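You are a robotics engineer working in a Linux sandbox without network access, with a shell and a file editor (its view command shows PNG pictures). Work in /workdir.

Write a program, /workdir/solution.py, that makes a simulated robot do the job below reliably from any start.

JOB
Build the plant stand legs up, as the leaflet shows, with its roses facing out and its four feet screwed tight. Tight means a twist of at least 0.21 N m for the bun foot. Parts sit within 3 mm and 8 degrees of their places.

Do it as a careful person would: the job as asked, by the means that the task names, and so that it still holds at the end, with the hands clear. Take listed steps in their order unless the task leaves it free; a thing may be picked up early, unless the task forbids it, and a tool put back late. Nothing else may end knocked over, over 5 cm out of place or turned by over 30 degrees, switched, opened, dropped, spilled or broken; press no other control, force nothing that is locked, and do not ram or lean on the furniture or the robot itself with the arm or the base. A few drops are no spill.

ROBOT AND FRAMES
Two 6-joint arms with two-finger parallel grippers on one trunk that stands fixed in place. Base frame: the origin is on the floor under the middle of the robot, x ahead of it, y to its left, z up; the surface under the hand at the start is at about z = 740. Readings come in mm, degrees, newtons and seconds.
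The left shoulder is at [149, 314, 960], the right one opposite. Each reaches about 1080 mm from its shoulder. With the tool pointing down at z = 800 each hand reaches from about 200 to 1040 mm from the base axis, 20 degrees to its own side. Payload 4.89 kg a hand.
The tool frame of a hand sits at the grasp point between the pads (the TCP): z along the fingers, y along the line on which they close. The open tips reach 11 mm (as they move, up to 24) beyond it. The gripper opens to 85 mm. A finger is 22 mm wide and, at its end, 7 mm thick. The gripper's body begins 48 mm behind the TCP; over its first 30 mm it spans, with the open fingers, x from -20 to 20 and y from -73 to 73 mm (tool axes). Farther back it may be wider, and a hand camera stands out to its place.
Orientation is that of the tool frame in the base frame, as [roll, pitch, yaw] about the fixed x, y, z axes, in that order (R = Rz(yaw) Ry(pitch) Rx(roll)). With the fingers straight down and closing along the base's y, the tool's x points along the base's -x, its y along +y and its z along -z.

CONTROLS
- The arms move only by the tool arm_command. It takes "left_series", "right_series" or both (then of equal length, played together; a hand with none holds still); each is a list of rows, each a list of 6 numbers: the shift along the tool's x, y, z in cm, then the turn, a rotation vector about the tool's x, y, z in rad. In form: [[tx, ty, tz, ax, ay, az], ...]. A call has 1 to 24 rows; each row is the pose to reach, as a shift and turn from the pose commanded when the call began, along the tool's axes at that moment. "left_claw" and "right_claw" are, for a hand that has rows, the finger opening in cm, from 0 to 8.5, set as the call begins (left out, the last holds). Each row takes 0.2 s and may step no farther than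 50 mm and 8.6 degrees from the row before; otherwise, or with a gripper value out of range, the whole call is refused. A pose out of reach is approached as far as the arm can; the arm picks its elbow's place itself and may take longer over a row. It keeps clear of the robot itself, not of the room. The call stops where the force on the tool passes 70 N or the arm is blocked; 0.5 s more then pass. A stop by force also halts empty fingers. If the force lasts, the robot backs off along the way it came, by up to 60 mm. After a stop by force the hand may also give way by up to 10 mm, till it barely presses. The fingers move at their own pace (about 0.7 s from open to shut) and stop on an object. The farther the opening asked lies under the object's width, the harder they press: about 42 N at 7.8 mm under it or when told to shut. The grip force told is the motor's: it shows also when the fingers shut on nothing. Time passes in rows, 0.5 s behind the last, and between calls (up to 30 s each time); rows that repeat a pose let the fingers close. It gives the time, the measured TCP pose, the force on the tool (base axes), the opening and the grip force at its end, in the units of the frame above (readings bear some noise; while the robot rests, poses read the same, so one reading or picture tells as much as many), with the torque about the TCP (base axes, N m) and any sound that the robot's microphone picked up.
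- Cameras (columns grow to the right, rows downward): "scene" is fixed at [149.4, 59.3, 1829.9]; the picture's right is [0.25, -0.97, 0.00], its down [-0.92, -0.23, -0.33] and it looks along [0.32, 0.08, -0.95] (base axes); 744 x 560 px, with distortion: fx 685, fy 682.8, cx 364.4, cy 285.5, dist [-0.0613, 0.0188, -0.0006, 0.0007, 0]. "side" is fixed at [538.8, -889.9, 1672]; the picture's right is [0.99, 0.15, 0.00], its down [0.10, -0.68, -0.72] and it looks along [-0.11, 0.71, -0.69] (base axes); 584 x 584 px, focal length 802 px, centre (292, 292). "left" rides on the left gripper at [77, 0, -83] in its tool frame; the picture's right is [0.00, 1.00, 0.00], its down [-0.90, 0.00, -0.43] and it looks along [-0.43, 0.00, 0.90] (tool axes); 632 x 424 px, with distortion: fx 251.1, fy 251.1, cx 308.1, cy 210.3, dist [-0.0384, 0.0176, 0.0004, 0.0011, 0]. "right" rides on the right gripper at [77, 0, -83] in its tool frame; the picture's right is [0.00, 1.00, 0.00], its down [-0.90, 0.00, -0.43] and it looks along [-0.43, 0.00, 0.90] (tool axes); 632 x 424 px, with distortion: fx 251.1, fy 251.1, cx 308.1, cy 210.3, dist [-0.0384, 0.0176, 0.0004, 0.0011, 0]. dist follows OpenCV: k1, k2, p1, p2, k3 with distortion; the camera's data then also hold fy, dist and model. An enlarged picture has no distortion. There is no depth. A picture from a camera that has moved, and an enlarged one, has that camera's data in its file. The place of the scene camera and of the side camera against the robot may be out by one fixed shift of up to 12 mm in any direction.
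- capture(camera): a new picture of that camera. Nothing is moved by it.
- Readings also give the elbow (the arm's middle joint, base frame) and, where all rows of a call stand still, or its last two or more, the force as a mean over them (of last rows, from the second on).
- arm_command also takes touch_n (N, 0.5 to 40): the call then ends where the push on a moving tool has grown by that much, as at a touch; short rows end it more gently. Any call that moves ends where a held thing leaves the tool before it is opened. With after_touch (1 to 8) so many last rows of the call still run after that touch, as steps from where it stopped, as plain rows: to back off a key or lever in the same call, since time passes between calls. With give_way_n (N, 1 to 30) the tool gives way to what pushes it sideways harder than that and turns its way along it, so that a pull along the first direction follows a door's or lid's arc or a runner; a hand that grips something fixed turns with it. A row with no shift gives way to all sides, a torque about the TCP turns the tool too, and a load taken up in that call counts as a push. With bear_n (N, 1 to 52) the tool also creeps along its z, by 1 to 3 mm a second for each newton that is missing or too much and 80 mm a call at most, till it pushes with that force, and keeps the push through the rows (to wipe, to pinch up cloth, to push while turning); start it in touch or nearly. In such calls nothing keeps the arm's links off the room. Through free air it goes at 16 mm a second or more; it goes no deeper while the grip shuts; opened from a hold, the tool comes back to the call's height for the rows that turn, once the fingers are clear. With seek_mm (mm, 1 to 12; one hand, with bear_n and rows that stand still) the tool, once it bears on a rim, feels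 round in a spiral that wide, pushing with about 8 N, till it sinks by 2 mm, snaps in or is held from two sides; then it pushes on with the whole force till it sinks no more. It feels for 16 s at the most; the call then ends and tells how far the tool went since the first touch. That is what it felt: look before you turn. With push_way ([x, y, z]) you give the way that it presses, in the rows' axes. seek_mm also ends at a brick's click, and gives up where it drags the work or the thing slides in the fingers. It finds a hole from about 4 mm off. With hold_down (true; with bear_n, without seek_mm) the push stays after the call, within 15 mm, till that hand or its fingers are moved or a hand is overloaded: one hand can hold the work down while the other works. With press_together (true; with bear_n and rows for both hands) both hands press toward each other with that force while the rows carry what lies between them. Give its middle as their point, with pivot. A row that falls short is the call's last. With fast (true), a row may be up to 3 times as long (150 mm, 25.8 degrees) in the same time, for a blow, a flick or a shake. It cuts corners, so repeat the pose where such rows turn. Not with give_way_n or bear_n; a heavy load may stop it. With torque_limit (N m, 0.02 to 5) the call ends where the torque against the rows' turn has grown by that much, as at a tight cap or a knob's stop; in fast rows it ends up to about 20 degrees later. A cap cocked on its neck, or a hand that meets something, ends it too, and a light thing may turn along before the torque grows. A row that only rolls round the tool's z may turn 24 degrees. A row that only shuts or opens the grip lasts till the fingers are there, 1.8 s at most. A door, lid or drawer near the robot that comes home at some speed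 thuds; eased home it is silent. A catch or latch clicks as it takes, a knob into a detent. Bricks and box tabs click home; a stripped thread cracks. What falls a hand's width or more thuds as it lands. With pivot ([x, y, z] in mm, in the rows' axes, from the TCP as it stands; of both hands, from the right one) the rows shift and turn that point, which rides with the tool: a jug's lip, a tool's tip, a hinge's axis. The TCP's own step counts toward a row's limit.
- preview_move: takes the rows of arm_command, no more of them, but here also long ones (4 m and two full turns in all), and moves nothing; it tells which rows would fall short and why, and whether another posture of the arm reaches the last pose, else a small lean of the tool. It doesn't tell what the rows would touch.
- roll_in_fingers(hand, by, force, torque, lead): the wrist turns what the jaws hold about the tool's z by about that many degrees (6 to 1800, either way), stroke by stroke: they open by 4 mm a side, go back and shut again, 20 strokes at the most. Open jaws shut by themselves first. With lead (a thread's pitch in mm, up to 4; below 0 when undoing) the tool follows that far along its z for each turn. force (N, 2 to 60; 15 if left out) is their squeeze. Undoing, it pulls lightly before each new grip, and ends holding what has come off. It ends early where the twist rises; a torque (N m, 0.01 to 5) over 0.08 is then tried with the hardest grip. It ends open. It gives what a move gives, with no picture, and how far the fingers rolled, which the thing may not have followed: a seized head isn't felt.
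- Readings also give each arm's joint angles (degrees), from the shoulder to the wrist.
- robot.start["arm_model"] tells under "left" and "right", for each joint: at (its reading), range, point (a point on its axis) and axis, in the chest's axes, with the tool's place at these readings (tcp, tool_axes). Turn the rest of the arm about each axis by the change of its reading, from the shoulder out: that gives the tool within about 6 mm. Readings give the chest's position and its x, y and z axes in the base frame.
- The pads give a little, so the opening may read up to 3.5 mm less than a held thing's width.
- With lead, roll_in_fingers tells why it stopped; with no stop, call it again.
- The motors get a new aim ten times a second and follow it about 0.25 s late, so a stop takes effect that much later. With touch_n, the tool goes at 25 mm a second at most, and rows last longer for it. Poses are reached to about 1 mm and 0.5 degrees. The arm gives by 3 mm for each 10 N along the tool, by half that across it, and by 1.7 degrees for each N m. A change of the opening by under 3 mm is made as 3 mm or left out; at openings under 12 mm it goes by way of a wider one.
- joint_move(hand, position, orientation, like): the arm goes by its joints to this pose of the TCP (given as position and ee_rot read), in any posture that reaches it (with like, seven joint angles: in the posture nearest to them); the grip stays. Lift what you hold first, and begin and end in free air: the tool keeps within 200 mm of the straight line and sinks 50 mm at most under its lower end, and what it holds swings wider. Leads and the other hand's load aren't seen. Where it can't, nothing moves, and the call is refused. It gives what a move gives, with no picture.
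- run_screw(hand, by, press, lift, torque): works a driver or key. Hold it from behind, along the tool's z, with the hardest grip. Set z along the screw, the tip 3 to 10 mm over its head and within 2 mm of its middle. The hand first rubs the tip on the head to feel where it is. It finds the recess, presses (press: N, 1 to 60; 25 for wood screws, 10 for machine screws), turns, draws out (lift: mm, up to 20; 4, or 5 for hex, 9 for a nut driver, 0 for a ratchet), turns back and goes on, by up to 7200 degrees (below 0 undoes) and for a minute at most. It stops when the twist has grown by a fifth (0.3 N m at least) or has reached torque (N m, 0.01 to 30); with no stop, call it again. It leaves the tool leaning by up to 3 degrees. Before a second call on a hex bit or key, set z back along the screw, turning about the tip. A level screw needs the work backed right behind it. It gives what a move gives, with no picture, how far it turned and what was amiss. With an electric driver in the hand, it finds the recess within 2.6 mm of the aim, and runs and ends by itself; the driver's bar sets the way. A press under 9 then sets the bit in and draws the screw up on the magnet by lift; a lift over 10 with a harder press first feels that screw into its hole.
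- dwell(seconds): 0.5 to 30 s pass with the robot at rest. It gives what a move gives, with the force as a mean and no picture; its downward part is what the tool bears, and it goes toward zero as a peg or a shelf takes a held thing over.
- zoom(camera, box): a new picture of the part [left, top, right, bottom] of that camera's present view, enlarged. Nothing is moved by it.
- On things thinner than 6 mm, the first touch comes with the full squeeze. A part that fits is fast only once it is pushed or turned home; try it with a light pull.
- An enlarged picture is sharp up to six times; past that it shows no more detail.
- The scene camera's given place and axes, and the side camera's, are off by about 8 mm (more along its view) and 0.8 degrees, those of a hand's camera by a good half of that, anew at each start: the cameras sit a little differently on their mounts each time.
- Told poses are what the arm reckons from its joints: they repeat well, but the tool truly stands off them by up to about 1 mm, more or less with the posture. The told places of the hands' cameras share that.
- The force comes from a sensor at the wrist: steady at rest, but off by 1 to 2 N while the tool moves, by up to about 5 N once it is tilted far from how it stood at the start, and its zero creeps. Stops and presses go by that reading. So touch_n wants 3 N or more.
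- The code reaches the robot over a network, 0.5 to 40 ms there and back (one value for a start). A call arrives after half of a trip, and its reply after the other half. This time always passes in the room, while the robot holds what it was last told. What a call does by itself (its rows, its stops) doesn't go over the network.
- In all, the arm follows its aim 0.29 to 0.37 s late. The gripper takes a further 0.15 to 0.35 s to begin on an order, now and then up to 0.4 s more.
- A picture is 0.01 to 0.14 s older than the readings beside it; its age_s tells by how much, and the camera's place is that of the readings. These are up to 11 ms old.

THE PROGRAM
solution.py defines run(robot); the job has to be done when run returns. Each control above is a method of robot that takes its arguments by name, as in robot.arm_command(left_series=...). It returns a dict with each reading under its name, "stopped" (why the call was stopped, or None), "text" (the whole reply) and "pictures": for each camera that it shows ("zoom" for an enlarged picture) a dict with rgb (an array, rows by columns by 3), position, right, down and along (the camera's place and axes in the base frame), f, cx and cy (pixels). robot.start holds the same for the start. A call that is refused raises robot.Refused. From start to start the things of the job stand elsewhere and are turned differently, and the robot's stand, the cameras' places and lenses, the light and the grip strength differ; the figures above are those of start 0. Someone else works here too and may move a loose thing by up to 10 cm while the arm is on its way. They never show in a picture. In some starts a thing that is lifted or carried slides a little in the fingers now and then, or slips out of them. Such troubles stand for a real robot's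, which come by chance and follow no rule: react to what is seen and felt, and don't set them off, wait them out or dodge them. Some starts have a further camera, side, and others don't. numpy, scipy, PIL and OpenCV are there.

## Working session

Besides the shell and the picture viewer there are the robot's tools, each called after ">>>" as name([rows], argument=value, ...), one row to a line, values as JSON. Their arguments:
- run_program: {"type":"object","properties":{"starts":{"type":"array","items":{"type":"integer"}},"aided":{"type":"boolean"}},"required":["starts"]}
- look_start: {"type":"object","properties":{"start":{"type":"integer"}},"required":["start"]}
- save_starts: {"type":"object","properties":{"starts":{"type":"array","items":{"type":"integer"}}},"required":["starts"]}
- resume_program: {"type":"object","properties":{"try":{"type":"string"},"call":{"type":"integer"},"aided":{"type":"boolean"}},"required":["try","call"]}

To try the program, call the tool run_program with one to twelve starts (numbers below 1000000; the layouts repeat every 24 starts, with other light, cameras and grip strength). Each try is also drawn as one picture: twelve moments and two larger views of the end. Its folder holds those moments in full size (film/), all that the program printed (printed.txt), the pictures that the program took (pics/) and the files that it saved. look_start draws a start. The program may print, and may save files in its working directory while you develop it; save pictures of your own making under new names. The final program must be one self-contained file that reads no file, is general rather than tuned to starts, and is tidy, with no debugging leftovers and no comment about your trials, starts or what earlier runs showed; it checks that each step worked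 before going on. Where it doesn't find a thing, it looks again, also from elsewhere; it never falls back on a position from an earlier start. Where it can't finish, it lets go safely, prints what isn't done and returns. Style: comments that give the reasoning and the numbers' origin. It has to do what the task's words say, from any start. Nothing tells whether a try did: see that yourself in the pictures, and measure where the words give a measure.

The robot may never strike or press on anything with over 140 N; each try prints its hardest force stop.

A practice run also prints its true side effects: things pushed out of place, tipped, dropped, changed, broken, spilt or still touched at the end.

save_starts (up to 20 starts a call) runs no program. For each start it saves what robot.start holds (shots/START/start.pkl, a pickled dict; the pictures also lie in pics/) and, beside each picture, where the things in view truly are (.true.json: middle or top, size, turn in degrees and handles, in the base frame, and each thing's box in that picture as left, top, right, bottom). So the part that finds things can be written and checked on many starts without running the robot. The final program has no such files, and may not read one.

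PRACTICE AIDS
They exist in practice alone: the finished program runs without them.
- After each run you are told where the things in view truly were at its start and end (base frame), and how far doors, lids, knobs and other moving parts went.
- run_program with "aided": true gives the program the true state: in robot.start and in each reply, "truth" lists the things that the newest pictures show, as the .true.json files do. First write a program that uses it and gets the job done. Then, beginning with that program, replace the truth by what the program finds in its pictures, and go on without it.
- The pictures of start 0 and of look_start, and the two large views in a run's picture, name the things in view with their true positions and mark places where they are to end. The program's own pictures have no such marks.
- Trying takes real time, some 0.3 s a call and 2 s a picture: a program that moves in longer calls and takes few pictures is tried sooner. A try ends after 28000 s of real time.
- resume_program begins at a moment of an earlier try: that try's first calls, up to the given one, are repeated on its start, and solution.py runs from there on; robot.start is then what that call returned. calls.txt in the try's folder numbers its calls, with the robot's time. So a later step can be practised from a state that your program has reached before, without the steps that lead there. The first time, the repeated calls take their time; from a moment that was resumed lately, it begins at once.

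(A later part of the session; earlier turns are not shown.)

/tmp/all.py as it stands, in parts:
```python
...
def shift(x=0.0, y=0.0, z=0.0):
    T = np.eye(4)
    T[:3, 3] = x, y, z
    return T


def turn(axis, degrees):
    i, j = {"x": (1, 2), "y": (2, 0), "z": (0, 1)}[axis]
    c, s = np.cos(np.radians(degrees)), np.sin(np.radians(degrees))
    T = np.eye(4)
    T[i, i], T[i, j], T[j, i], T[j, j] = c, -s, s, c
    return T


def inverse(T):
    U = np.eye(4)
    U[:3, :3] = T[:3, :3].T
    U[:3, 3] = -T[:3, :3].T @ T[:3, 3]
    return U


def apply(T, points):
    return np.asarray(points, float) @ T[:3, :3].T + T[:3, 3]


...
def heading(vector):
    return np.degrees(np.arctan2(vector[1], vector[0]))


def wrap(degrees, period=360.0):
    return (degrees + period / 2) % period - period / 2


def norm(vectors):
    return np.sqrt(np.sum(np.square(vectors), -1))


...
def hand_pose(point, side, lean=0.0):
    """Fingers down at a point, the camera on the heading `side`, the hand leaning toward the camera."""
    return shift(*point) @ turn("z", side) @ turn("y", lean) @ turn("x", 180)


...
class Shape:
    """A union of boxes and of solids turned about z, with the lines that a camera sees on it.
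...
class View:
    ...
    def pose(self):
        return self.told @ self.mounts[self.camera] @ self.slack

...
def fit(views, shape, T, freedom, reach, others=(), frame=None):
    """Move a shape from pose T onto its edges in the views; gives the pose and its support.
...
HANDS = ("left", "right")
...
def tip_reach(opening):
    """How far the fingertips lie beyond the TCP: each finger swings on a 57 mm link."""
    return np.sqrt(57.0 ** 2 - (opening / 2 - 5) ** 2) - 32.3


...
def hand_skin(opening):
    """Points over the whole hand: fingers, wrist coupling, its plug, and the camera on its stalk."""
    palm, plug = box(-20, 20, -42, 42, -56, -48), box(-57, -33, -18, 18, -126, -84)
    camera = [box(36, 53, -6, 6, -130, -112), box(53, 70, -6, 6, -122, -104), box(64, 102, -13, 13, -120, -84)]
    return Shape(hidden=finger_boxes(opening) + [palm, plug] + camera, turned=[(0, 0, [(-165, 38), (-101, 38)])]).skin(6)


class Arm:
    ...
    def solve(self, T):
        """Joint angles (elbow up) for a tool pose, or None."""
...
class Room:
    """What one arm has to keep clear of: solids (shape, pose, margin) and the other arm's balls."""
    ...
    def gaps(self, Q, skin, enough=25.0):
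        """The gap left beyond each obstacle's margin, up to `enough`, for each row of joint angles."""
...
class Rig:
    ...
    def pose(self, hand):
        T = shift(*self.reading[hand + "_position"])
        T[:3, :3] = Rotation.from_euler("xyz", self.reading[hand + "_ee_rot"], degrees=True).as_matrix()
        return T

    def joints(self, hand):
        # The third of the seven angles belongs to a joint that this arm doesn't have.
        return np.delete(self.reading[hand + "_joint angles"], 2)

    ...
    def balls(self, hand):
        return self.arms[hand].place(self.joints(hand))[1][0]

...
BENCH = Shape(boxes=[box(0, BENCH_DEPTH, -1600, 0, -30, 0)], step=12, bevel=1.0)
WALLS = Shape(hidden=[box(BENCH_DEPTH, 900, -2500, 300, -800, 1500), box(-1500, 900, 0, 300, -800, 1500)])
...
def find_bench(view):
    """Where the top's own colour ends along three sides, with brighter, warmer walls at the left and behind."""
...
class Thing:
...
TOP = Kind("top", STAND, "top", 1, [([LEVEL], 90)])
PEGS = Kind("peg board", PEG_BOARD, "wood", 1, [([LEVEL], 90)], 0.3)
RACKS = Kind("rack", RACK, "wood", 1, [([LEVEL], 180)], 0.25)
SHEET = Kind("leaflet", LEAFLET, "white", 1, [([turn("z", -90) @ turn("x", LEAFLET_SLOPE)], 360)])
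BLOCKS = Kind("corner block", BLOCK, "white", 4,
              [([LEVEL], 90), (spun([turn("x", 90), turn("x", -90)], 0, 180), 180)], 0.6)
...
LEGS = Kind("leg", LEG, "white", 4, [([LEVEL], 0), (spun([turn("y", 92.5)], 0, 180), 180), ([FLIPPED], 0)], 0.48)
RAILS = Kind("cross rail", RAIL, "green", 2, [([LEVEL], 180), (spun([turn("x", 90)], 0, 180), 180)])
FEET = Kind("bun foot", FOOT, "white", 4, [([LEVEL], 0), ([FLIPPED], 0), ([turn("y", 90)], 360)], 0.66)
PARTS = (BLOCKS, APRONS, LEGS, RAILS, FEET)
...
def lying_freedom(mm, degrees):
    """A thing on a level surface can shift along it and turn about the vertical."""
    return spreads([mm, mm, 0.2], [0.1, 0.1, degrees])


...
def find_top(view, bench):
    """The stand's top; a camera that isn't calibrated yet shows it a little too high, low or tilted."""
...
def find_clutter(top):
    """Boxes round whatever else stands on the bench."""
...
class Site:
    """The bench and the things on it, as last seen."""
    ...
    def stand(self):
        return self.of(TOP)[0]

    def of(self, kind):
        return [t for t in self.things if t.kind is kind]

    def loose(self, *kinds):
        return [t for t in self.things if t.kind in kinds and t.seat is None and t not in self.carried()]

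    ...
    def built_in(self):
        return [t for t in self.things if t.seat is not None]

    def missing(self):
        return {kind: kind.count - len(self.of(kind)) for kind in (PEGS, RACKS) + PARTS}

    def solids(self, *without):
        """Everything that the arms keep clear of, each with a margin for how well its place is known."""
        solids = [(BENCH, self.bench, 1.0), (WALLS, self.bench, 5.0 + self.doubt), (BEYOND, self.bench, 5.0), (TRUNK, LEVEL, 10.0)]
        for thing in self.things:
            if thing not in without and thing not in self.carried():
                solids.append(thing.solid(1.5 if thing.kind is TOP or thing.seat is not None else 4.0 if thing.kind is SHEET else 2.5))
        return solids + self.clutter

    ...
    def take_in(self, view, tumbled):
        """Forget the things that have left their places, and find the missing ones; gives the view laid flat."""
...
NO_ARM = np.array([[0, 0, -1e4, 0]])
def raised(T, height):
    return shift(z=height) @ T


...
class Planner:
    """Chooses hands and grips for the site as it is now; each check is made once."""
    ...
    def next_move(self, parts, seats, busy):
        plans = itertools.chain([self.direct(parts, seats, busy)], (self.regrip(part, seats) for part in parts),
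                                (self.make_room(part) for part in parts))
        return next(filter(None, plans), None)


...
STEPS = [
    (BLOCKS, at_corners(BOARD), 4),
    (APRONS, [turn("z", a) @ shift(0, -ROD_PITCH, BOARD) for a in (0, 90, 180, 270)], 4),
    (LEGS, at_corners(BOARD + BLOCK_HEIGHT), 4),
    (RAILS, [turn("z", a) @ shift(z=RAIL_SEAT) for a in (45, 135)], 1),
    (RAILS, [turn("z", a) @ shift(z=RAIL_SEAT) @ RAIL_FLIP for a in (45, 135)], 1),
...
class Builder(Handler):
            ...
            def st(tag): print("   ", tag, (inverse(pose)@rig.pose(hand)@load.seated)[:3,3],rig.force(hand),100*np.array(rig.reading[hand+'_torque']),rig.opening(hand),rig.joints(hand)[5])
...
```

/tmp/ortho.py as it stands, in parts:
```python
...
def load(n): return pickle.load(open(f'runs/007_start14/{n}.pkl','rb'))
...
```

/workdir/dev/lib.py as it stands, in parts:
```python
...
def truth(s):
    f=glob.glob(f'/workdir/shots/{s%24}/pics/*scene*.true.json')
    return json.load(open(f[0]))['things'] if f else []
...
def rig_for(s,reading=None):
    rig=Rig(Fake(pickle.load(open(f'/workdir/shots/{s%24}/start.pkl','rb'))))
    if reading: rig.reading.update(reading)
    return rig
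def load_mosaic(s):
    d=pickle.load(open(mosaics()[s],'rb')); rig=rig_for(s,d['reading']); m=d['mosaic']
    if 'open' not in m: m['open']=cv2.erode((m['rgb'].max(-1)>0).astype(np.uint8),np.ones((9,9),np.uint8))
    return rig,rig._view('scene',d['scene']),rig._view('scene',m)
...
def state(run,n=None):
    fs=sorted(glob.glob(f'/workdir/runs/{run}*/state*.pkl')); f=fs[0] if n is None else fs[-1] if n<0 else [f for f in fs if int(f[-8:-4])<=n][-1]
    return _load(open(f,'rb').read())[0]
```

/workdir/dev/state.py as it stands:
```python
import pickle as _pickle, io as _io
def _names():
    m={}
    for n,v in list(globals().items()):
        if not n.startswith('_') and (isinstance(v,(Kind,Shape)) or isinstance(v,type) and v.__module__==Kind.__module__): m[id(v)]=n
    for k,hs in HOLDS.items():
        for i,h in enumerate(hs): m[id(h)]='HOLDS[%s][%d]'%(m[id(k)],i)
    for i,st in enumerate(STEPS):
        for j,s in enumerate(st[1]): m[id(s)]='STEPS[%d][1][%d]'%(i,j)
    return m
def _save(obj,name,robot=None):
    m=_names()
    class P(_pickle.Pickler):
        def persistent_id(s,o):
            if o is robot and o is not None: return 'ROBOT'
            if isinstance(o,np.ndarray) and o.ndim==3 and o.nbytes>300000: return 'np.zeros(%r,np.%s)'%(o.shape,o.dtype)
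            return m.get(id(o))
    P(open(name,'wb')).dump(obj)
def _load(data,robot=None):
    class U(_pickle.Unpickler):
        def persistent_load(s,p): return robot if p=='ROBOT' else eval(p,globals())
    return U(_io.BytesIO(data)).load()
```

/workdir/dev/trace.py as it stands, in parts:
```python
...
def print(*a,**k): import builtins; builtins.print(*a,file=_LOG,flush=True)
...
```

>>> run_program(starts=[7,13,14,15,16,18,20,22])

```text
start 7: the program ran to its end; ended at 59 s after 37 calls; force stops 0; side effects: none; picture: runs/022_start7/film.png
truly, at the start (base frame, mm): stand top middle [743.0, -389.0, 828.0], turned -56.0 degrees; corner block middle [868.0, -36.0, 760.0], turned 58.0 degrees; rose apron middle [478.0, -409.0, 766.0], turned -133.0 degrees; turned leg middle [689.0, -114.0, 787.0], turned 20.0 degrees; corner block middle [634.0, -168.0, 760.0], turned 40.0 degrees; rose apron middle [471.0, -340.0, 760.0], turned -131.0 degrees; turned leg middle [916.0, -120.0, 787.0], turned 28.0 degrees; corner block middle [859.0, -187.0, 760.0], turned 83.0 degrees; rose apron middle [581.0, -504.0, 766.0], turned -133.0 degrees; turned leg middle [1107.0, -293.0, 787.0], turned 63.0 degrees; corner block middle [704.0, -180.0, 760.0], turned -61.0 degrees; rose apron middle [596.0, -301.0, 760.0], turned -123.0 degrees; turned leg middle [1043.0, -234.0, 787.0], turned 136.0 degrees; cross rail middle [484.0, -551.0, 746.0], turned -45.0 degrees; cross rail middle [397.0, -617.0, 746.0], turned -16.0 degrees; bun foot middle [955.0, -187.0, 753.0], turned 27.0 degrees
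truly, at the end (base frame, mm): stand top middle [743.0, -389.0, 828.0], turned -56.0 degrees; corner block middle [868.0, -36.0, 760.0], turned 58.0 degrees; rose apron middle [478.0, -409.0, 766.0], turned -133.0 degrees; turned leg middle [689.0, -114.0, 787.0], turned 20.0 degrees; corner block middle [634.0, -168.0, 760.0], turned 40.0 degrees; rose apron middle [471.0, -340.0, 760.0], turned -131.0 degrees; turned leg middle [916.0, -120.0, 787.0], turned 28.0 degrees; corner block middle [859.0, -187.0, 760.0], turned 83.0 degrees; rose apron middle [581.0, -504.0, 766.0], turned -133.0 degrees; turned leg middle [1107.0, -293.0, 787.0], turned 63.0 degrees; corner block middle [704.0, -180.0, 760.0], turned -61.0 degrees; rose apron middle [596.0, -301.0, 760.0], turned -123.0 degrees; turned leg middle [1043.0, -234.0, 787.0], turned 136.0 degrees; cross rail middle [484.0, -551.0, 746.0], turned -45.0 degrees; cross rail middle [397.0, -617.0, 746.0], turned -16.0 degrees; bun foot middle [955.0, -187.0, 753.0], turned 27.0 degrees

start 13: the program ran to its end; ended at 45 s after 29 calls; force stops 0; side effects: none; picture: runs/022_start13/film.png
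truly, at the start (base frame, mm): stand top middle [728.0, -469.0, 828.0], turned -140.0 degrees; corner block middle [747.0, -165.0, 760.0], turned 47.0 degrees; rose apron middle [485.0, -502.0, 766.0], turned -133.0 degrees; turned leg middle [1034.0, -322.0, 787.0], turned 57.0 degrees; corner block middle [825.0, -196.0, 760.0], turned -148.0 degrees; rose apron middle [537.0, -549.0, 766.0], turned -133.0 degrees; turned leg middle [670.0, -287.0, 787.0], turned -150.0 degrees; corner block middle [898.0, -202.0, 760.0], turned 34.0 degrees; rose apron middle [589.0, -597.0, 766.0], turned -133.0 degrees; turned leg middle [862.0, -399.0, 796.0], turned 72.0 degrees; corner block middle [540.0, -366.0, 760.0], turned 142.0 degrees; rose apron middle [640.0, -644.0, 766.0], turned -133.0 degrees; turned leg middle [775.0, -301.0, 787.0], turned -77.0 degrees; cross rail middle [498.0, -667.0, 746.0], turned 142.0 degrees; cross rail middle [404.0, -722.0, 746.0], turned -34.0 degrees; bun foot middle [849.0, -295.0, 753.0], turned -129.0 degrees
truly, at the end (base frame, mm): stand top middle [728.0, -469.0, 828.0], turned -140.0 degrees; corner block middle [747.0, -165.0, 760.0], turned 47.0 degrees; rose apron middle [485.0, -502.0, 766.0], turned -133.0 degrees; turned leg middle [1034.0, -322.0, 787.0], turned 57.0 degrees; corner block middle [825.0, -196.0, 760.0], turned -148.0 degrees; rose apron middle [537.0, -549.0, 766.0], turned -133.0 degrees; turned leg middle [670.0, -287.0, 787.0], turned -150.0 degrees; corner block middle [898.0, -202.0, 760.0], turned 34.0 degrees; rose apron middle [589.0, -597.0, 766.0], turned -133.0 degrees; turned leg middle [862.0, -399.0, 796.0], turned 72.0 degrees; corner block middle [540.0, -366.0, 760.0], turned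 142.0 degrees; rose apron middle [640.0, -644.0, 766.0], turned -133.0 degrees; turned leg middle [775.0, -301.0, 787.0], turned -77.0 degrees; cross rail middle [498.0, -667.0, 746.0], turned 142.0 degrees; cross rail middle [404.0, -722.0, 746.0], turned -34.0 degrees; bun foot middle [849.0, -295.0, 753.0], turned -129.0 degrees

start 14: the program ran to its end; ended at 53 s after 32 calls; force stops 0; side effects: none; picture: runs/022_start14/film.png
truly, at the start (base frame, mm): stand top middle [764.0, 333.0, 828.0], turned -90.0 degrees; corner block middle [642.0, 477.0, 760.0], turned 35.0 degrees; rose apron middle [603.0, 141.0, 766.0], turned -92.0 degrees; turned leg middle [570.0, 621.0, 787.0], turned 79.0 degrees; corner block middle [561.0, 464.0, 760.0], turned -159.0 degrees; rose apron middle [673.0, 139.0, 766.0], turned -92.0 degrees; turned leg middle [591.0, 341.0, 787.0], turned -55.0 degrees; corner block middle [569.0, 259.0, 760.0], turned 133.0 degrees; rose apron middle [743.0, 137.0, 766.0], turned -92.0 degrees; turned leg middle [951.0, 696.0, 787.0], turned -53.0 degrees; corner block middle [720.0, 675.0, 760.0], turned 162.0 degrees; rose apron middle [813.0, 135.0, 766.0], turned -92.0 degrees; turned leg middle [875.0, 684.0, 787.0], turned -96.0 degrees; cross rail middle [747.0, 29.0, 746.0], turned -1.0 degrees; cross rail middle [646.0, -27.0, 746.0], turned 5.0 degrees; bun foot middle [627.0, 668.0, 753.0], turned 127.0 degrees
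truly, at the end (base frame, mm): stand top middle [764.0, 333.0, 828.0], turned -90.0 degrees; corner block middle [642.0, 477.0, 760.0], turned 35.0 degrees; rose apron middle [603.0, 141.0, 766.0], turned -92.0 degrees; turned leg middle [570.0, 621.0, 787.0], turned 79.0 degrees; corner block middle [561.0, 464.0, 760.0], turned -159.0 degrees; rose apron middle [673.0, 139.0, 766.0], turned -92.0 degrees; turned leg middle [591.0, 341.0, 787.0], turned -55.0 degrees; corner block middle [569.0, 259.0, 760.0], turned 133.0 degrees; rose apron middle [743.0, 137.0, 766.0], turned -92.0 degrees; turned leg middle [951.0, 696.0, 787.0], turned -53.0 degrees; corner block middle [720.0, 675.0, 760.0], turned 162.0 degrees; rose apron middle [813.0, 135.0, 766.0], turned -92.0 degrees; turned leg middle [875.0, 684.0, 787.0], turned -96.0 degrees; cross rail middle [747.0, 29.0, 746.0], turned -1.0 degrees; cross rail middle [646.0, -27.0, 746.0], turned 5.0 degrees; bun foot middle [627.0, 668.0, 753.0], turned 127.0 degrees

start 15: the program ran to its end; ended at 55 s after 33 calls; force stops 0; side effects: none; picture: runs/022_start15/film.png
truly, at the start (base frame, mm): stand top middle [737.0, 198.0, 828.0], turned -96.0 degrees; corner block middle [648.0, 422.0, 760.0], turned -92.0 degrees; rose apron middle [704.0, -285.0, 760.0], turned -7.0 degrees; turned leg middle [666.0, 500.0, 787.0], turned 30.0 degrees; corner block middle [562.0, 229.0, 760.0], turned -120.0 degrees; rose apron middle [686.0, -4.0, 766.0], turned -93.0 degrees; turned leg middle [540.0, 388.0, 787.0], turned -149.0 degrees; corner block middle [588.0, 173.0, 760.0], turned 84.0 degrees; rose apron middle [756.0, -8.0, 766.0], turned -93.0 degrees; turned leg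 middle [750.0, 517.0, 787.0], turned -88.0 degrees; corner block middle [940.0, 448.0, 760.0], turned -54.0 degrees; rose apron middle [826.0, -12.0, 766.0], turned -93.0 degrees; turned leg middle [587.0, 311.0, 787.0], turned -149.0 degrees; cross rail middle [770.0, -129.0, 746.0], turned -176.0 degrees; cross rail middle [790.0, -183.0, 746.0], turned 5.0 degrees; bun foot middle [648.0, 345.0, 753.0], turned 119.0 degrees
truly, at the end (base frame, mm): stand top middle [737.0, 198.0, 828.0], turned -96.0 degrees; corner block middle [648.0, 422.0, 760.0], turned -92.0 degrees; rose apron middle [704.0, -285.0, 760.0], turned -7.0 degrees; turned leg middle [666.0, 500.0, 787.0], turned 30.0 degrees; corner block middle [562.0, 229.0, 760.0], turned -120.0 degrees; rose apron middle [686.0, -4.0, 766.0], turned -93.0 degrees; turned leg middle [540.0, 388.0, 787.0], turned -149.0 degrees; corner block middle [588.0, 173.0, 760.0], turned 84.0 degrees; rose apron middle [756.0, -8.0, 766.0], turned -93.0 degrees; turned leg middle [750.0, 517.0, 787.0], turned -88.0 degrees; corner block middle [940.0, 448.0, 760.0], turned -54.0 degrees; rose apron middle [826.0, -12.0, 766.0], turned -93.0 degrees; turned leg middle [587.0, 311.0, 787.0], turned -149.0 degrees; cross rail middle [770.0, -129.0, 746.0], turned -176.0 degrees; cross rail middle [790.0, -183.0, 746.0], turned 5.0 degrees; bun foot middle [648.0, 345.0, 753.0], turned 119.0 degrees

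start 16: the program ran to its end; ended at 53 s after 33 calls; force stops 0; side effects: none; picture: runs/022_start16/film.png
truly, at the start (base frame, mm): stand top middle [685.0, 279.0, 828.0], turned -88.0 degrees; corner block middle [532.0, 452.0, 760.0], turned -99.0 degrees; rose apron middle [619.0, 99.0, 766.0], turned -95.0 degrees; turned leg middle [686.0, 508.0, 787.0], turned -145.0 degrees; corner block middle [586.0, 449.0, 760.0], turned 164.0 degrees; rose apron middle [530.0, 166.0, 760.0], turned 104.0 degrees; turned leg middle [966.0, 548.0, 787.0], turned -86.0 degrees; corner block middle [544.0, 356.0, 760.0], turned 144.0 degrees; rose apron middle [759.0, 87.0, 766.0], turned -95.0 degrees; turned leg middle [831.0, 405.0, 787.0], turned 68.0 degrees; corner block middle [689.0, 432.0, 760.0], turned -67.0 degrees; rose apron middle [772.0, -146.0, 760.0], turned 25.0 degrees; turned leg middle [616.0, 578.0, 787.0], turned 52.0 degrees; cross rail middle [755.0, -12.0, 746.0], turned -7.0 degrees; cross rail middle [704.0, -77.0, 746.0], turned -1.0 degrees; bun foot middle [783.0, 607.0, 753.0], turned 121.0 degrees
truly, at the end (base frame, mm): stand top middle [685.0, 279.0, 828.0], turned -88.0 degrees; corner block middle [532.0, 452.0, 760.0], turned -99.0 degrees; rose apron middle [619.0, 99.0, 766.0], turned -95.0 degrees; turned leg middle [686.0, 508.0, 787.0], turned -145.0 degrees; corner block middle [586.0, 449.0, 760.0], turned 164.0 degrees; rose apron middle [530.0, 166.0, 760.0], turned 104.0 degrees; turned leg middle [966.0, 548.0, 787.0], turned -86.0 degrees; corner block middle [544.0, 356.0, 760.0], turned 144.0 degrees; rose apron middle [759.0, 87.0, 766.0], turned -95.0 degrees; turned leg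 middle [831.0, 405.0, 787.0], turned 68.0 degrees; corner block middle [689.0, 432.0, 760.0], turned -67.0 degrees; rose apron middle [772.0, -146.0, 760.0], turned 25.0 degrees; turned leg middle [616.0, 578.0, 787.0], turned 52.0 degrees; cross rail middle [755.0, -12.0, 746.0], turned -7.0 degrees; cross rail middle [704.0, -77.0, 746.0], turned -1.0 degrees; bun foot middle [783.0, 607.0, 753.0], turned 121.0 degrees

start 18: the program ran to its end; ended at 61 s after 34 calls; force stops 0; side effects: none; picture: runs/022_start18/film.png
truly, at the start (base frame, mm): stand top middle [706.0, 188.0, 828.0], turned -86.0 degrees; corner block middle [528.0, 111.0, 760.0], turned -54.0 degrees; rose apron middle [555.0, -1.0, 766.0], turned -98.0 degrees; turned leg middle [546.0, 455.0, 787.0], turned 45.0 degrees; corner block middle [609.0, 533.0, 760.0], turned -166.0 degrees; rose apron middle [625.0, -10.0, 766.0], turned -98.0 degrees; turned leg middle [721.0, 521.0, 754.0], turned 175.0 degrees; corner block middle [540.0, 287.0, 760.0], turned -127.0 degrees; rose apron middle [694.0, -20.0, 766.0], turned -98.0 degrees; turned leg middle [517.0, 217.0, 787.0], turned -177.0 degrees; corner block middle [557.0, 375.0, 760.0], turned 69.0 degrees; rose apron middle [764.0, -29.0, 766.0], turned -98.0 degrees; turned leg middle [753.0, 375.0, 796.0], turned 21.0 degrees; cross rail middle [665.0, -133.0, 746.0], turned 4.0 degrees; cross rail middle [674.0, -208.0, 746.0], turned -9.0 degrees; bun foot middle [628.0, 391.0, 753.0], turned 106.0 degrees
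truly, at the end (base frame, mm): stand top middle [706.0, 188.0, 828.0], turned -86.0 degrees; corner block middle [528.0, 111.0, 760.0], turned -54.0 degrees; rose apron middle [555.0, -1.0, 766.0], turned -98.0 degrees; turned leg middle [546.0, 455.0, 787.0], turned 45.0 degrees; corner block middle [609.0, 533.0, 760.0], turned -166.0 degrees; rose apron middle [625.0, -10.0, 766.0], turned -98.0 degrees; turned leg middle [721.0, 521.0, 754.0], turned 175.0 degrees; corner block middle [540.0, 287.0, 760.0], turned -127.0 degrees; rose apron middle [694.0, -20.0, 766.0], turned -98.0 degrees; turned leg middle [517.0, 217.0, 787.0], turned -177.0 degrees; corner block middle [557.0, 375.0, 760.0], turned 69.0 degrees; rose apron middle [764.0, -29.0, 766.0], turned -98.0 degrees; turned leg middle [753.0, 375.0, 796.0], turned 21.0 degrees; cross rail middle [665.0, -133.0, 746.0], turned 4.0 degrees; cross rail middle [674.0, -208.0, 746.0], turned -9.0 degrees; bun foot middle [628.0, 391.0, 753.0], turned 106.0 degrees

start 20: the program ran to its end; ended at 52 s after 32 calls; force stops 0; side effects: none; picture: runs/022_start20/film.png
truly, at the start (base frame, mm): stand top middle [672.0, 290.0, 828.0], turned -90.0 degrees; corner block middle [582.0, 468.0, 760.0], turned -99.0 degrees; rose apron middle [763.0, -160.0, 760.0], turned 17.0 degrees; turned leg middle [768.0, 596.0, 787.0], turned 61.0 degrees; corner block middle [518.0, 518.0, 760.0], turned 1.0 degrees; rose apron middle [637.0, 90.0, 766.0], turned -95.0 degrees; turned leg middle [534.0, 650.0, 787.0], turned -71.0 degrees; corner block middle [486.0, 151.0, 760.0], turned -82.0 degrees; rose apron middle [707.0, 84.0, 766.0], turned -95.0 degrees; turned leg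 middle [785.0, 507.0, 796.0], turned -64.0 degrees; corner block middle [470.0, 426.0, 760.0], turned 60.0 degrees; rose apron middle [777.0, 78.0, 766.0], turned -95.0 degrees; turned leg middle [633.0, 479.0, 787.0], turned 3.0 degrees; cross rail middle [645.0, -18.0, 746.0], turned 2.0 degrees; cross rail middle [702.0, -93.0, 746.0], turned 6.0 degrees; bun foot middle [545.0, 586.0, 753.0], turned -67.0 degrees
truly, at the end (base frame, mm): stand top middle [672.0, 290.0, 828.0], turned -90.0 degrees; corner block middle [582.0, 468.0, 760.0], turned -99.0 degrees; rose apron middle [763.0, -160.0, 760.0], turned 17.0 degrees; turned leg middle [768.0, 596.0, 787.0], turned 61.0 degrees; corner block middle [518.0, 518.0, 760.0], turned 1.0 degrees; rose apron middle [637.0, 90.0, 766.0], turned -95.0 degrees; turned leg middle [534.0, 650.0, 787.0], turned -71.0 degrees; corner block middle [486.0, 151.0, 760.0], turned -82.0 degrees; rose apron middle [707.0, 84.0, 766.0], turned -95.0 degrees; turned leg middle [785.0, 507.0, 796.0], turned -64.0 degrees; corner block middle [470.0, 426.0, 760.0], turned 60.0 degrees; rose apron middle [777.0, 78.0, 766.0], turned -95.0 degrees; turned leg middle [633.0, 479.0, 787.0], turned 3.0 degrees; cross rail middle [645.0, -18.0, 746.0], turned 2.0 degrees; cross rail middle [702.0, -93.0, 746.0], turned 6.0 degrees; bun foot middle [545.0, 586.0, 753.0], turned -67.0 degrees

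start 22: the program ran to its end; ended at 56 s after 34 calls; force stops 0; side effects: none; picture: runs/022_start22/film.png
truly, at the start (base frame, mm): stand top middle [722.0, 340.0, 828.0], turned -90.0 degrees; corner block middle [561.0, 711.0, 760.0], turned -58.0 degrees; rose apron middle [607.0, 112.0, 766.0], turned -77.0 degrees; turned leg middle [602.0, 657.0, 787.0], turned -84.0 degrees; corner block middle [556.0, 470.0, 760.0], turned -75.0 degrees; rose apron middle [675.0, 128.0, 766.0], turned -77.0 degrees; turned leg middle [897.0, 600.0, 787.0], turned -8.0 degrees; corner block middle [542.0, 538.0, 760.0], turned 18.0 degrees; rose apron middle [723.0, -93.0, 760.0], turned 35.0 degrees; turned leg middle [661.0, 627.0, 787.0], turned -125.0 degrees; corner block middle [559.0, 257.0, 760.0], turned 40.0 degrees; rose apron middle [811.0, 161.0, 766.0], turned -77.0 degrees; turned leg middle [857.0, 393.0, 787.0], turned 17.0 degrees; cross rail middle [639.0, 19.0, 746.0], turned 4.0 degrees; cross rail middle [712.0, -26.0, 746.0], turned 0.0 degrees; bun foot middle [567.0, 356.0, 753.0], turned -67.0 degrees
truly, at the end (base frame, mm): stand top middle [722.0, 340.0, 828.0], turned -90.0 degrees; corner block middle [561.0, 711.0, 760.0], turned -58.0 degrees; rose apron middle [607.0, 112.0, 766.0], turned -77.0 degrees; turned leg middle [602.0, 657.0, 787.0], turned -84.0 degrees; corner block middle [556.0, 470.0, 760.0], turned -75.0 degrees; rose apron middle [675.0, 128.0, 766.0], turned -77.0 degrees; turned leg middle [897.0, 600.0, 787.0], turned -8.0 degrees; corner block middle [542.0, 538.0, 760.0], turned 18.0 degrees; rose apron middle [723.0, -93.0, 760.0], turned 35.0 degrees; turned leg middle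 [661.0, 627.0, 787.0], turned -125.0 degrees; corner block middle [559.0, 257.0, 760.0], turned 40.0 degrees; rose apron middle [811.0, 161.0, 766.0], turned -77.0 degrees; turned leg middle [857.0, 393.0, 787.0], turned 17.0 degrees; cross rail middle [639.0, 19.0, 746.0], turned 4.0 degrees; cross rail middle [712.0, -26.0, 746.0], turned 0.0 degrees; bun foot middle [567.0, 356.0, 753.0], turned -67.0 degrees
```

```bash
cd /workdir; grep -h "survey missing\|TROUBLE" runs/022*/log.txt | cut -c1-230; cat > dev/dry.py <<'E'
"""dry.py [layouts]  plans the whole job offline"""
import sys; sys.path.insert(0,'/workdir/dev'); sys.path.insert(0,'/tmp')
from lib import *
def site_for(s):
    f=f'/workdir/sites/{s}.pkl'
    if not os.path.exists(f):
        runs=[d for p in ('022','021','016') for d in glob.glob(f'/workdir/runs/{p}_start{s}')]
        if runs: b=_load(open(sorted(glob.glob(runs[0]+'/state*.pkl'))[0],'rb').read())[0]; rig,site=b.rig,b.site
        else:
            rig,v,m=load_mosaic(s); b=find_bench(v); st=find_top(m,b)
            tr=[t for t in truth(s) if t['name']=='stand top'][0]
            y=heading(st.pose[:3,0]); y+=wrap(tr['yaw']-y,90)
            T=shift(*tr['centre'][:2],740)@turn('z',y); rig.mounts['scene']=inverse(m.told)@T@inverse(st.pose)@m.pose; st.pose=T
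            b=find_bench(v); b=fit([v],BENCH,b,lying_freedom(3,.3),4,frame=b@shift(300,-400))[0]
            site=Site(b); site.things=[st]; site.doubt=0
            top=site.take_in(m,False); site.clutter=find_clutter(top); site.seen=top.seen
        os.makedirs('/workdir/sites',exist_ok=True)
        pickle.dump(dict(bench=site.bench,seen=site.seen,mounts=rig.mounts,clutter=[(c[0].boxes,c[1],c[2]) for c in site.clutter],things=[(t.kind.name,t.pose,None,t.support) for t in site.things],reading={k:v for k,v in rig.reading.items() if k not in('pictures',)}),open(f,'wb'))
    d=pickle.load(open(f,'rb')); rig=rig_for(s,d['reading']); rig.mounts.update(d['mounts'])
    site=Site(d['bench']); site.doubt=0; site.seen=d['seen']; site.clutter=[(Shape(hidden=b),T,m) for b,T,m in d['clutter']]
    K={k.name:k for k in (TOP,PEGS,RACKS,SHEET)+PARTS}
    site.things=[Thing(K[n],T,sup) for n,T,_,sup in d['things']]
    return rig,site
def tilt(T): return round(np.degrees(np.arccos(np.clip(-T[2,2],-1,1)))*np.sign(T[2,0]+1e-9))
def dry(rig,site,verbose=False):
    busy='left'; out=[]; t0=time.time(); fails=[]
    for kind,seats,n in STEPS:
        seats=[x for x in seats if not any(t.kind is kind and abs(t.seat[:3,0]@x[:3,0])>.9 and kind is RAILS for t in site.built_in())]
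        tries=0
        while n and tries<12:
            tries+=1; t=time.time()
            if not site.loose(kind): out.append('NONE '+kind.name); break
            plan=Planner(rig,site).next_move(site.loose(kind),seats,busy)
            if not plan:
                p=site.loose(kind)[0]; out.append('FAIL %s %s'%(kind.name,apply(inverse(site.bench),p.middle).round()[:2])); fails.append((p,p.pose,[(t,t.pose) for t in site.things]))
                part,seat=p,seats[0]; part.pose=site.stand.pose@seat
            else:
                part,pick,put,seat=plan; busy=pick.hand
                if verbose or seat is None or pick.cost+pick.hold.cost>9 or time.time()-t>3: out.append('%s%s%s%d(%.0f,%.0f%s)%s'%('*' if seat is None else '',part.kind.name.split()[-1][0].upper(),busy[0],tilt(pick.tool),pick.cost,put.cost,'e%d'%put.early if put.early else '', ' %.0fs'%(time.time()-t) if time.time()-t>3 else ''))
                part.pose=put.pose
            if seat is not None:
                part.seat=part.place=seat; seats=[x for x in seats if x is not seat]; n-=1
        if n and tries>=12: out.append('LOOP '+kind.name)
    return ' '.join(out)+' T=%.0f'%(time.time()-t0),fails
def one(s):
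    rig,site=site_for(s); m={k.name:n for k,n in site.missing().items() if n}
    return f'{s} {m or ""} {dry(rig,site)[0]}'
if __name__=='__main__':
    import multiprocessing as mp
    with mp.Pool(2) as p:
        for l in p.imap(one,[int(a) for a in sys.argv[1:]] or range(24)): print(l,flush=True)
E
OMP_NUM_THREADS=1 python3 dev/dry.py
```

```text
  60 c29 survey missing {} clutter 4 top[85] lea[73] boa[63] rac[44] blo[87, 95, 91, 98] apr[87, 90, 90, 90] leg[83, 84, 87, 82] rai[94, 78] foo[98, 97, 100, 100]
  71 c32 survey missing {} clutter 6 top[84] lea[60] boa[71] rac[40] blo[95, 86, 96, 90] apr[80, 88, 81, 96] leg[81, 81, 79, 80] rai[71, 71] foo[92, 100, 93, 89]
  69 c33 survey missing {} clutter 4 top[81] lea[64] boa[64] rac[43] blo[93, 88, 89, 87] apr[86, 79, 81, 80] leg[80, 84, 79, 79] rai[72, 72] foo[91, 100, 100, 97]
  59 c33 survey missing {} clutter 5 top[84] lea[68] boa[71] rac[56] blo[92, 92, 94, 86] apr[97, 80, 80, 69] leg[82, 83, 86, 79] rai[75, 86] foo[98, 95, 95, 93]
  68 c34 survey missing {} clutter 4 top[83] lea[66] boa[79] rac[41] blo[97, 86, 93, 98] apr[86, 78, 82, 82] leg[78, 79, 84, 75] rai[73, 73] foo[98, 95, 93, 100]
  65 c32 survey missing {} clutter 5 top[79] lea[64] boa[66] rac[60] blo[93, 100, 92, 98] apr[83, 88, 83, 64] leg[85, 80, 87, 78] rai[73, 74] foo[92, 91, 89, 98]
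  72 c34 survey missing {} clutter 4 top[82] lea[59] boa[76] rac[63] blo[95, 99, 98, 80] apr[91, 86, 80, 67] leg[90, 81, 86, 82] rai[76, 74] foo[93, 100, 100, 95]
  68 c37 survey missing {} clutter 4 top[86] lea[67] boa[70] rac[56] blo[89, 98, 91, 99] apr[92, 99, 100, 98] leg[85, 84, 84, 81] rai[93, 76] foo[90, 91, 90, 92]
0  Bl30(4,5e14) *Fl-32(1,1) FAIL bun foot [ 421. -154.] T=19
1  Lr-32(6,5) *Fr-20(3,1) T=13multiprocessing.pool.RemoteTraceback: 
"""
Traceback (most recent call last):
  File "/workdir/dev/dry.py", line 46, in one
    rig,site=site_for(s); m={k.name:n for k,n in site.missing().items() if n}
             ~~~~~~~~^^^
  File "/workdir/dev/dry.py", line 8, in site_for
    if runs: b=_load(open(sorted(glob.glob(runs[0]+'/state*.pkl'))[0],'rb').read())[0]; rig,site=b.rig,b.site
               ^^^^^
NameError: name '_load' is not defined. Did you mean: 'Load'?
"""

The above exception was the direct cause of the following exception:

Traceback (most recent call last):
  File "/workdir/dev/dry.py", line 51, in <module>
    for l in p.imap(one,[int(a) for a in sys.argv[1:]] or range(24)): print(l,flush=True)
             ~~~~~~^^^^^^^^^^^^^^^^^^^^^^^^^^^^^^^^^^^^^^^^^^^^^^^^^
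NameError: name '_load' is not defined
```

```bash
cd /workdir; sed -i "s|b=_load(open(sorted(glob.glob(runs\[0\]+'/state\*.pkl'))\[0\],'rb').read())\[0\]|b=state(runs[0].split('/')[-1]+'/')|" dev/dry.py; sed -i "s|glob.glob(f'/workdir/runs/{run}\*/state\*.pkl')|glob.glob(f'/workdir/runs/{run.rstrip(\"/\")}/state*.pkl')|" dev/lib.py; OMP_NUM_THREADS=1 python3 dev/dry.py 2>&1 | tail -30
```

```text
0  Bl30(4,5e14) *Fl-32(1,1) FAIL bun foot [ 421. -154.] T=18
1  Lr-32(6,5) *Fr-20(3,1) T=12
2  *Br-30(2,1) *Fr-20(1,1) *Fr-32(12,1) T=13
3  *Fr-20(1,1) T=11
4  *Ll-28(5,1) 3s *Fl-32(1,1) *Fl-20(1,1) *Fl20(1,1) *Fl-32(1,1) T=20
5  *Fl-32(1,1) *Fl-20(2,1) *Fl-20(1,1) T=18
6  *Bl-20(6,1) *Ll-28(1,1) 5s *Fl20(1,1) *Fl-32(1,1) *Fl-20(1,1) T=22
7  *Br-20(4,1) FAIL leg [443. -67.] *Fr20(1,1) *Fr-20(4,1) T=15
8  *Ll-32(1,1) *Ll0(2,0) *Bl20(4,1) Ar0(3,6) *Fl-32(1,1) *Fl20(1,1) *Fl-45(2,1) T=25
9  *Lr0(1,0) FAIL corner block [462. -57.] *Fr-20(6,1) *Fr-20(3,1) T=12
10  *Br0(0,1) 4s *Lr-20(1,1) *Br-20(4,1) *Fr-20(1,1) *Fr-20(4,1) FAIL bun foot [ 486. -165.] T=20
11  *Ar0(0,0) *Fl-20(1,1) *Fl-20(1,1) FAIL bun foot [340. -18.] T=21
12  *Bl-20(1,1) *Fl-32(1,1) *Fl-32(5,1) T=16
13  *Fr-20(1,1) FAIL bun foot [ 437. -115.] T=12
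14  *Bl20(2,1) *Fl-20(1,1) *Fl-20(1,1) FAIL bun foot [ 466. -159.] T=18
15  FAIL corner block [ 445. -146.] *Fl-20(1,1) *Fl-32(1,1) *Fl-45(3,1) T=20
16  Ll-45(5,1) *Fl-32(1,1) *Fl20(1,1) T=15
17  Bl30(2,5e14) FAIL corner block [427. -69.] *Fl-20(2,1) *Fl-32(2,1) *Fl32(1,1) T=18
18  *Ll-20(1,1) Bl30(1,5e14) *Ll-27(1,1) 7s *Fl-20(1,1) *Fl-32(1,1) T=23
19  *Bl40(6,1) *Ar0(0,1) *Fl32(1,1) *Fl-20(2,1) *Fl-32(1,1) T=19
20  *Fl-20(1,1) T=13
21  *Br0(0,0) *Fl-32(1,1) 4s *Fl-20(3,1) 3s *Fl-20(2,1) *Fl20(1,1) T=26
22  *Ll-20(1,1) *Bl40(3,1) *Fl20(1,1) *Fl-32(1,1) T=18
23  *Ll-27(1,1) 6s *Fl-32(1,1) FAIL bun foot [ 466. -169.] T=20
```

```bash
cd /workdir; cat > /tmp/d3.py <<'E'
import sys; sys.path.insert(0,'/workdir/dev'); sys.argv=sys.argv[:1]
from dry import *
def nm(shape): return next((n for n,v in globals().items() if v is shape),'?')
CASES={0:(421,-154),7:(443,-67),9:(462,-57),10:(486,-165),11:(340,-18),13:(437,-115),14:(466,-159),15:(445,-146),17:(427,-69),23:(466,-169)}
def case(s):
    rig,site=site_for(s); p=min(site.things,key=lambda t:norm(apply(inverse(site.bench),t.middle)[:2]-CASES[s]))
    for t in site.loose(*PARTS):
        if t is not p: site.things.remove(t)
    return rig,site,p
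def search(s):
    rig,site,p=case(s); sol=site.solids(p); names=[nm(x[0]) for x in sol]+['self','other']; out=[]
    W={BLOCKS:32,FEET:32,LEGS:27}[p.kind]
    for hand in HANDS:
        arm=rig.arms[hand]; arm.limits[2,0]=7; arm.limits[4]=(15,165); room=Room(arm,sol,NO_ARM)
        yaws=[heading(p.pose[:3,0])+a+d for a in range(0,360,90) for d in (0,)] if p.kind is BLOCKS else range(0,360,6)
        for yaw,lean in itertools.product(yaws,range(-75,76,5)):
            x=-(2 if p.kind is BLOCKS else 5)*np.sin(np.radians(lean)); z={BLOCKS:22,LEGS:66}.get(p.kind,3.5+9.5*abs(np.sin(np.radians(lean))))
            tool=shift(*p.pose[:3,3])@turn('z',yaw)@hand_pose((x,0,z),0,lean)@shift(z=-tip_reach(W))
            Q=[arm.solve(raised(tool,h)) for h in (0,30,60)]
            if any(q is None for q in Q): continue
            g=room.gaps(np.array(Q),hand_skin(W+12),20).min(0); g[0]+=4
            gl=room.gaps(np.array(Q),np.zeros((2,3))-[0,0,60],20).min(0)
            out.append((g[1:].min() if g[0]>4 else -50,hand,'lean',lean,'az',round(wrap(heading(-tool[:3,2])-heading(site.bench[:3,0]))),Q[0].round().astype(int),[(names[k],round(g[k]),'L' if gl[k]<=g[k]+.1 else '') for k in 1+np.argsort(g[1:])[:2]]))
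    sh=site.of(SHEET)[0]
    r=f'{s} {p.kind.name} leaflet corner {apply(inverse(site.bench)@sh.pose,[-210,0,0]).round()[:2]} shoulder {min((apply(inverse(site.bench),a.base*a.mirror).round()[:2] for a in rig.arms.values()),key=lambda b:norm(b-CASES[s]))} part {CASES[s]} n>0: {sum(o[0]>0 for o in out)}\n'
    for o in sorted(out,key=lambda o:-o[0])[:2]: r+='    %.0f '%o[0]+' '.join(map(str,o[1:]))+'\n'
    return r
if __name__=='__main__':
    import multiprocessing as mp
    with mp.Pool(2) as P:
        for l in P.imap(search,CASES): print(l,end='',flush=True)
E
OMP_NUM_THREADS=1 python3 /tmp/d3.py
```

```text
0 bun foot leaflet corner [ 396. -215.] shoulder [-137. -174.] part (421, -154) n>0: 28
    13 left lean -10 az -96 [ -11   31  115  149  100 -107] [('EASEL', 13, ''), ('WALLS', 19, 'L')]
    13 left lean 10 az -96 [-11  31 115 149 100  73] [('EASEL', 13, ''), ('WALLS', 19, 'L')]
7 leg leaflet corner [ 394. -213.] shoulder [-206. -898.] part (443, -67) n>0: 5
    13 right lean -35 az -123 [ -2  84  12 130  82 168] [('STAND', 13, 'L'), ('WALLS', 20, 'L')]
    13 right lean 35 az -123 [ -2  84  12 130  82 -12] [('STAND', 13, 'L'), ('WALLS', 20, 'L')]
9 corner block leaflet corner [ 396. -213.] shoulder [-257. -847.] part (462, -57) n>0: 0
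    -25 right lean -45 az -109 [-10  92   7 138  65 153] [('STAND', -25, 'L'), ('EASEL', 0, 'L')]
    -25 right lean 45 az -109 [-10  92   7 138  65 -27] [('STAND', -25, 'L'), ('EASEL', -3, '')]
10 bun foot leaflet corner [ 388. -227.] shoulder [-204. -947.] part (486, -165) n>0: 0
    -29 right lean 40 az -159 [  0  88  14 139 105  19] [('EASEL', -29, ''), ('STAND', -15, 'L')]
    -29 right lean 45 az -159 [  0  87  20 149 107  18] [('EASEL', -29, ''), ('STAND', -23, 'L')]
11 bun foot leaflet corner [ 394. -215.] shoulder [-437. -223.] part (340, -18) n>0: 3
    3 left lean -55 az -90 [  -9   64   69  146  144 -106] [('WALLS', 3, ''), ('PEG_BOARD', 8, '')]
    3 left lean -50 az -90 [ -10   62   70  144  139 -106] [('WALLS', 3, ''), ('PEG_BOARD', 19, '')]
13 bun foot leaflet corner [ 393. -196.] shoulder [-256. -847.] part (437, -115) n>0: 2
    2 right lean 35 az -177 [  0  85  17 129 112  36] [('STAND', 2, 'L'), ('EASEL', 14, '')]
    2 right lean -35 az -177 [   0   85   17  129  112 -144] [('STAND', 2, 'L'), ('EASEL', 14, '')]
14 bun foot leaflet corner [ 395. -232.] shoulder [-435. -323.] part (466, -159) n>0: 12
    10 left lean 5 az -120 [-18  73  28 105  93  42] [('EASEL', 10, ''), ('WALLS', 13, 'L')]
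    7 left lean -5 az -126 [ -18   73   29  106   93 -144] [('EASEL', 7, ''), ('WALLS', 12, 'L')]
15 corner block leaflet corner [ 389. -190.] shoulder [-436. -177.] part (445, -146) n>0: 0
    -19 left lean -5 az -54 [ -9  70  31  99  94 -63] [('WALLS', -19, 'L'), ('EASEL', -16, '')]
    -23 left lean -10 az -54 [ -8  74  22  92  99 -62] [('EASEL', -23, ''), ('WALLS', -4, 'L')]
17 corner block leaflet corner [ 394. -209.] shoulder [-438. -174.] part (427, -69) n>0: 0
    0 left lean -60 az -147 [ -10   66   80  204  110 -168] [('WALLS', 0, 'L'), ('PEG_BOARD', 14, '')]
    -3 left lean -55 az -147 [ -10   63   81  197  108 -167] [('WALLS', -3, 'L'), ('BEYOND', 20, 'L')]
23 bun foot leaflet corner [ 393. -210.] shoulder [-337. -370.] part (466, -169) n>0: 0
    0 left lean -5 az 66 [-24  61  52 109  87  41] [('WALLS', 0, 'L'), ('EASEL', 0, '')]
    -4 left lean -5 az 72 [-25  60  53 110  86  47] [('EASEL', -4, ''), ('WALLS', 0, 'L')]
```

```bash
cd /workdir; cat > /tmp/d4.py <<'E'
import sys; sys.path.insert(0,'/tmp')
from d3 import *
from scipy.optimize import differential_evolution
def search(s):
    rig,site,p=case(s); sol=[(sh,T,{WALLS:-3,BENCH:0}.get(sh,0)) for sh,T,m in site.solids(p)]; names=[nm(x[0]) for x in sol]+['self','other']
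    r=f'{s} {p.kind.name}\n'
    hand=min(HANDS,key=lambda h:norm(rig.arms[h].base*rig.arms[h].mirror-p.middle))
    arm=rig.arms[hand]; arm.limits[2,0]=7; arm.limits[4]=(15,165); room=Room(arm,sol,NO_ARM)
    pl=arm.place
    def place(Q):
        T,b=pl(Q); b[:,:53,3]-=5; return T,b
    arm.place=place
    W={BLOCKS:44,FEET:32,LEGS:27}[p.kind]
    for R in (0.01,25):
        def tool_of(v):
            yaw,lean,roll,deep=v
            z={BLOCKS:24,LEGS:66}.get(p.kind,13.5)
            return shift(*p.pose[:3,3])@turn('z',yaw)@hand_pose((0,0,z),0,lean)@turn('z',roll)@shift(z=deep-tip_reach(W))
        def f(v,info=False):
            tool=tool_of(v); q=arm.solve(tool)
            if q is None: return 200+abs(abs(v[1])-45)+norm(tool[:3,3]-242*tool[:3,2]-arm.base*arm.mirror)/10
            g=room.gaps(q[None],hand_skin(W+8),40)[0]; g[0]=40 if g[0]>1 else g[0]-20; g[-2]+=20
            if info:
                gl=room.gaps(q[None],np.zeros((2,3))-[0,0,60],40)[0]
                return '   gap %.0f'%g.min(),hand,'lean %.0f roll %.0f deep %.0f'%tuple(v[1:]),'az',round(wrap(heading(-tool[:3,2])-heading(site.bench[:3,0]))),q.round().astype(int),[(names[k],round(g[k]),'L' if gl[k]<=g[k]+.1 else '') for k in np.argsort(g)[:3]]
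            return -g.min()
        o=differential_evolution(f,[(0,360),(-72,72),(-R,R),(3,12)],popsize=25,maxiter=40,seed=1,polish=False,tol=0)
        r+=' '.join(map(str,f(o.x,True)))+'\n'
    return r
if __name__=='__main__':
    b=state('021_start3',300)
    for n in (100,300,500):
        b=state('021_start3',n); print([ (b.rig.arms[h].place(b.rig.joints(h))[0][0][:3,3]-b.rig.pose(h)[:3,3]) for h in HANDS],[b.rig.reading[h+'_elbow']-b.rig.balls(h)[17,:3] for h in HANDS])
    import multiprocessing as mp
    with mp.Pool(2) as P:
        for l in P.imap(search,CASES): print(l,end='',flush=True)
E
OMP_NUM_THREADS=1 python3 /tmp/d4.py
```

```text
[array([-0.19,  0.  , -0.49]), array([0.  , 0.56, 0.3 ])] [array([ 65.33, 113.41,   0.27]), array([  24.44, -129.18,   -0.01])]
[array([ 0.26, -0.2 ,  0.37]), array([-0.28, -0.28, -0.18])] [array([ 65.33, 113.61,   0.27]), array([ -20.43, -129.8 ,    0.29])]
[array([ 0.26, -0.1 ,  0.47]), array([ 0.25,  0.09, -0.35])] [array([ 66.33, 113.41,   0.17]), array([-104.62,  -78.04,    0.1 ])]
0 bun foot
   gap 23 left lean 7 roll -0 deep 3 az -93 [-12  30 115 146  97  74] [('WALLS', 23, 'L'), ('EASEL', 23, ''), ('PEG_BOARD', 32, '')]
   gap 24 left lean -9 roll -24 deep 9 az -119 [ -13   30  118  153   97 -108] [('WALLS', 24, 'L'), ('EASEL', 24, ''), ('PEG_BOARD', 32, '')]
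7 leg
   gap 24 right lean 34 roll -0 deep 3 az -122 [ -2  86   7 126  82 -13] [('STAND', 24, 'L'), ('BENCH', 40, 'L'), ('BEYOND', 40, 'L')]
   gap 24 right lean 34 roll -5 deep 3 az -121 [ -3  86   7 126  81 -19] [('STAND', 24, 'L'), ('BENCH', 40, 'L'), ('BEYOND', 40, 'L')]
9 corner block
   gap -17 right lean -48 roll 0 deep 4 az -108 [-11  93   7 142  63 153] [('STAND', -17, 'L'), ('EASEL', 0, 'L'), ('BENCH', 40, 'L')]
   gap -18 right lean 45 roll 20 deep 6 az -115 [ -9  91   8 140  70  -1] [('STAND', -18, 'L'), ('EASEL', 16, 'L'), ('PEG_BOARD', 23, '')]
10 bun foot
   gap -21 right lean -41 roll -0 deep 5 az -163 [   0   91    9  138  108 -158] [('EASEL', -21, ''), ('STAND', -18, 'L'), ('BENCH', 40, 'L')]
   gap -20 right lean 42 roll 12 deep 5 az -163 [  1  92   8 137 109  35] [('BENCH', -20, ''), ('EASEL', -20, ''), ('STAND', -19, 'L')]
11 bun foot
   gap 8 left lean 41 roll -0 deep 4 az -84 [-12  60  66 131 131  83] [('WALLS', 8, ''), ('PEG_BOARD', 9, ''), ('BEYOND', 40, 'L')]
   gap 12 left lean -52 roll 0 deep 3 az -91 [ -10   63   70  146  141 -107] [('WALLS', 12, ''), ('PEG_BOARD', 16, ''), ('BEYOND', 40, 'L')]
13 bun foot
   gap 16 right lean 33 roll 0 deep 4 az -179 [  0  88   8 121 112  39] [('STAND', 16, 'L'), ('EASEL', 21, ''), ('BENCH', 40, 'L')]
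   gap 20 right lean 20 roll -25 deep 5 az -125 [ -8  85  10 114  84 -42] [('EASEL', 20, ''), ('STAND', 23, 'L'), ('BENCH', 40, 'L')]
14 bun foot
   gap 19 left lean 3 roll -0 deep 3 az -121 [-18  75  24 101  92  41] [('WALLS', 19, 'L'), ('EASEL', 19, ''), ('BEYOND', 40, 'L')]
   gap 19 left lean 4 roll -14 deep 4 az -135 [-18  73  28 105  92  41] [('EASEL', 19, ''), ('WALLS', 20, 'L'), ('BEYOND', 40, 'L')]
15 corner block
   gap 3 left lean 7 roll 0 deep 5 az -99 [ -9  67  40 108  96  72] [('WALLS', 3, 'L'), ('EASEL', 3, ''), ('BEYOND', 40, 'L')]
   gap 6 left lean 8 roll -23 deep 4 az -118 [ -9  64  45 114  97  76] [('WALLS', 6, 'L'), ('EASEL', 6, ''), ('BEYOND', 40, 'L')]
17 corner block
   gap 38 left lean -37 roll 0 deep 6 az -109 [  -6   63   60  141  123 -121] [('WALLS', 38, 'L'), ('EASEL', 39, ''), ('BEYOND', 40, 'L')]
   gap 39 left lean -39 roll -9 deep 5 az -115 [  -6   62   64  149  123 -120] [('WALLS', 39, 'L'), ('EASEL', 39, ''), ('PEG_BOARD', 39, '')]
23 bun foot
   gap 6 left lean -6 roll -0 deep 4 az 68 [-25  61  51 107  86  43] [('EASEL', 6, ''), ('WALLS', 8, 'L'), ('BEYOND', 40, 'L')]
   gap 8 left lean -6 roll 19 deep 4 az 89 [-25  59  54 111  85  44] [('WALLS', 8, 'L'), ('EASEL', 8, ''), ('BEYOND', 40, 'L')]
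```

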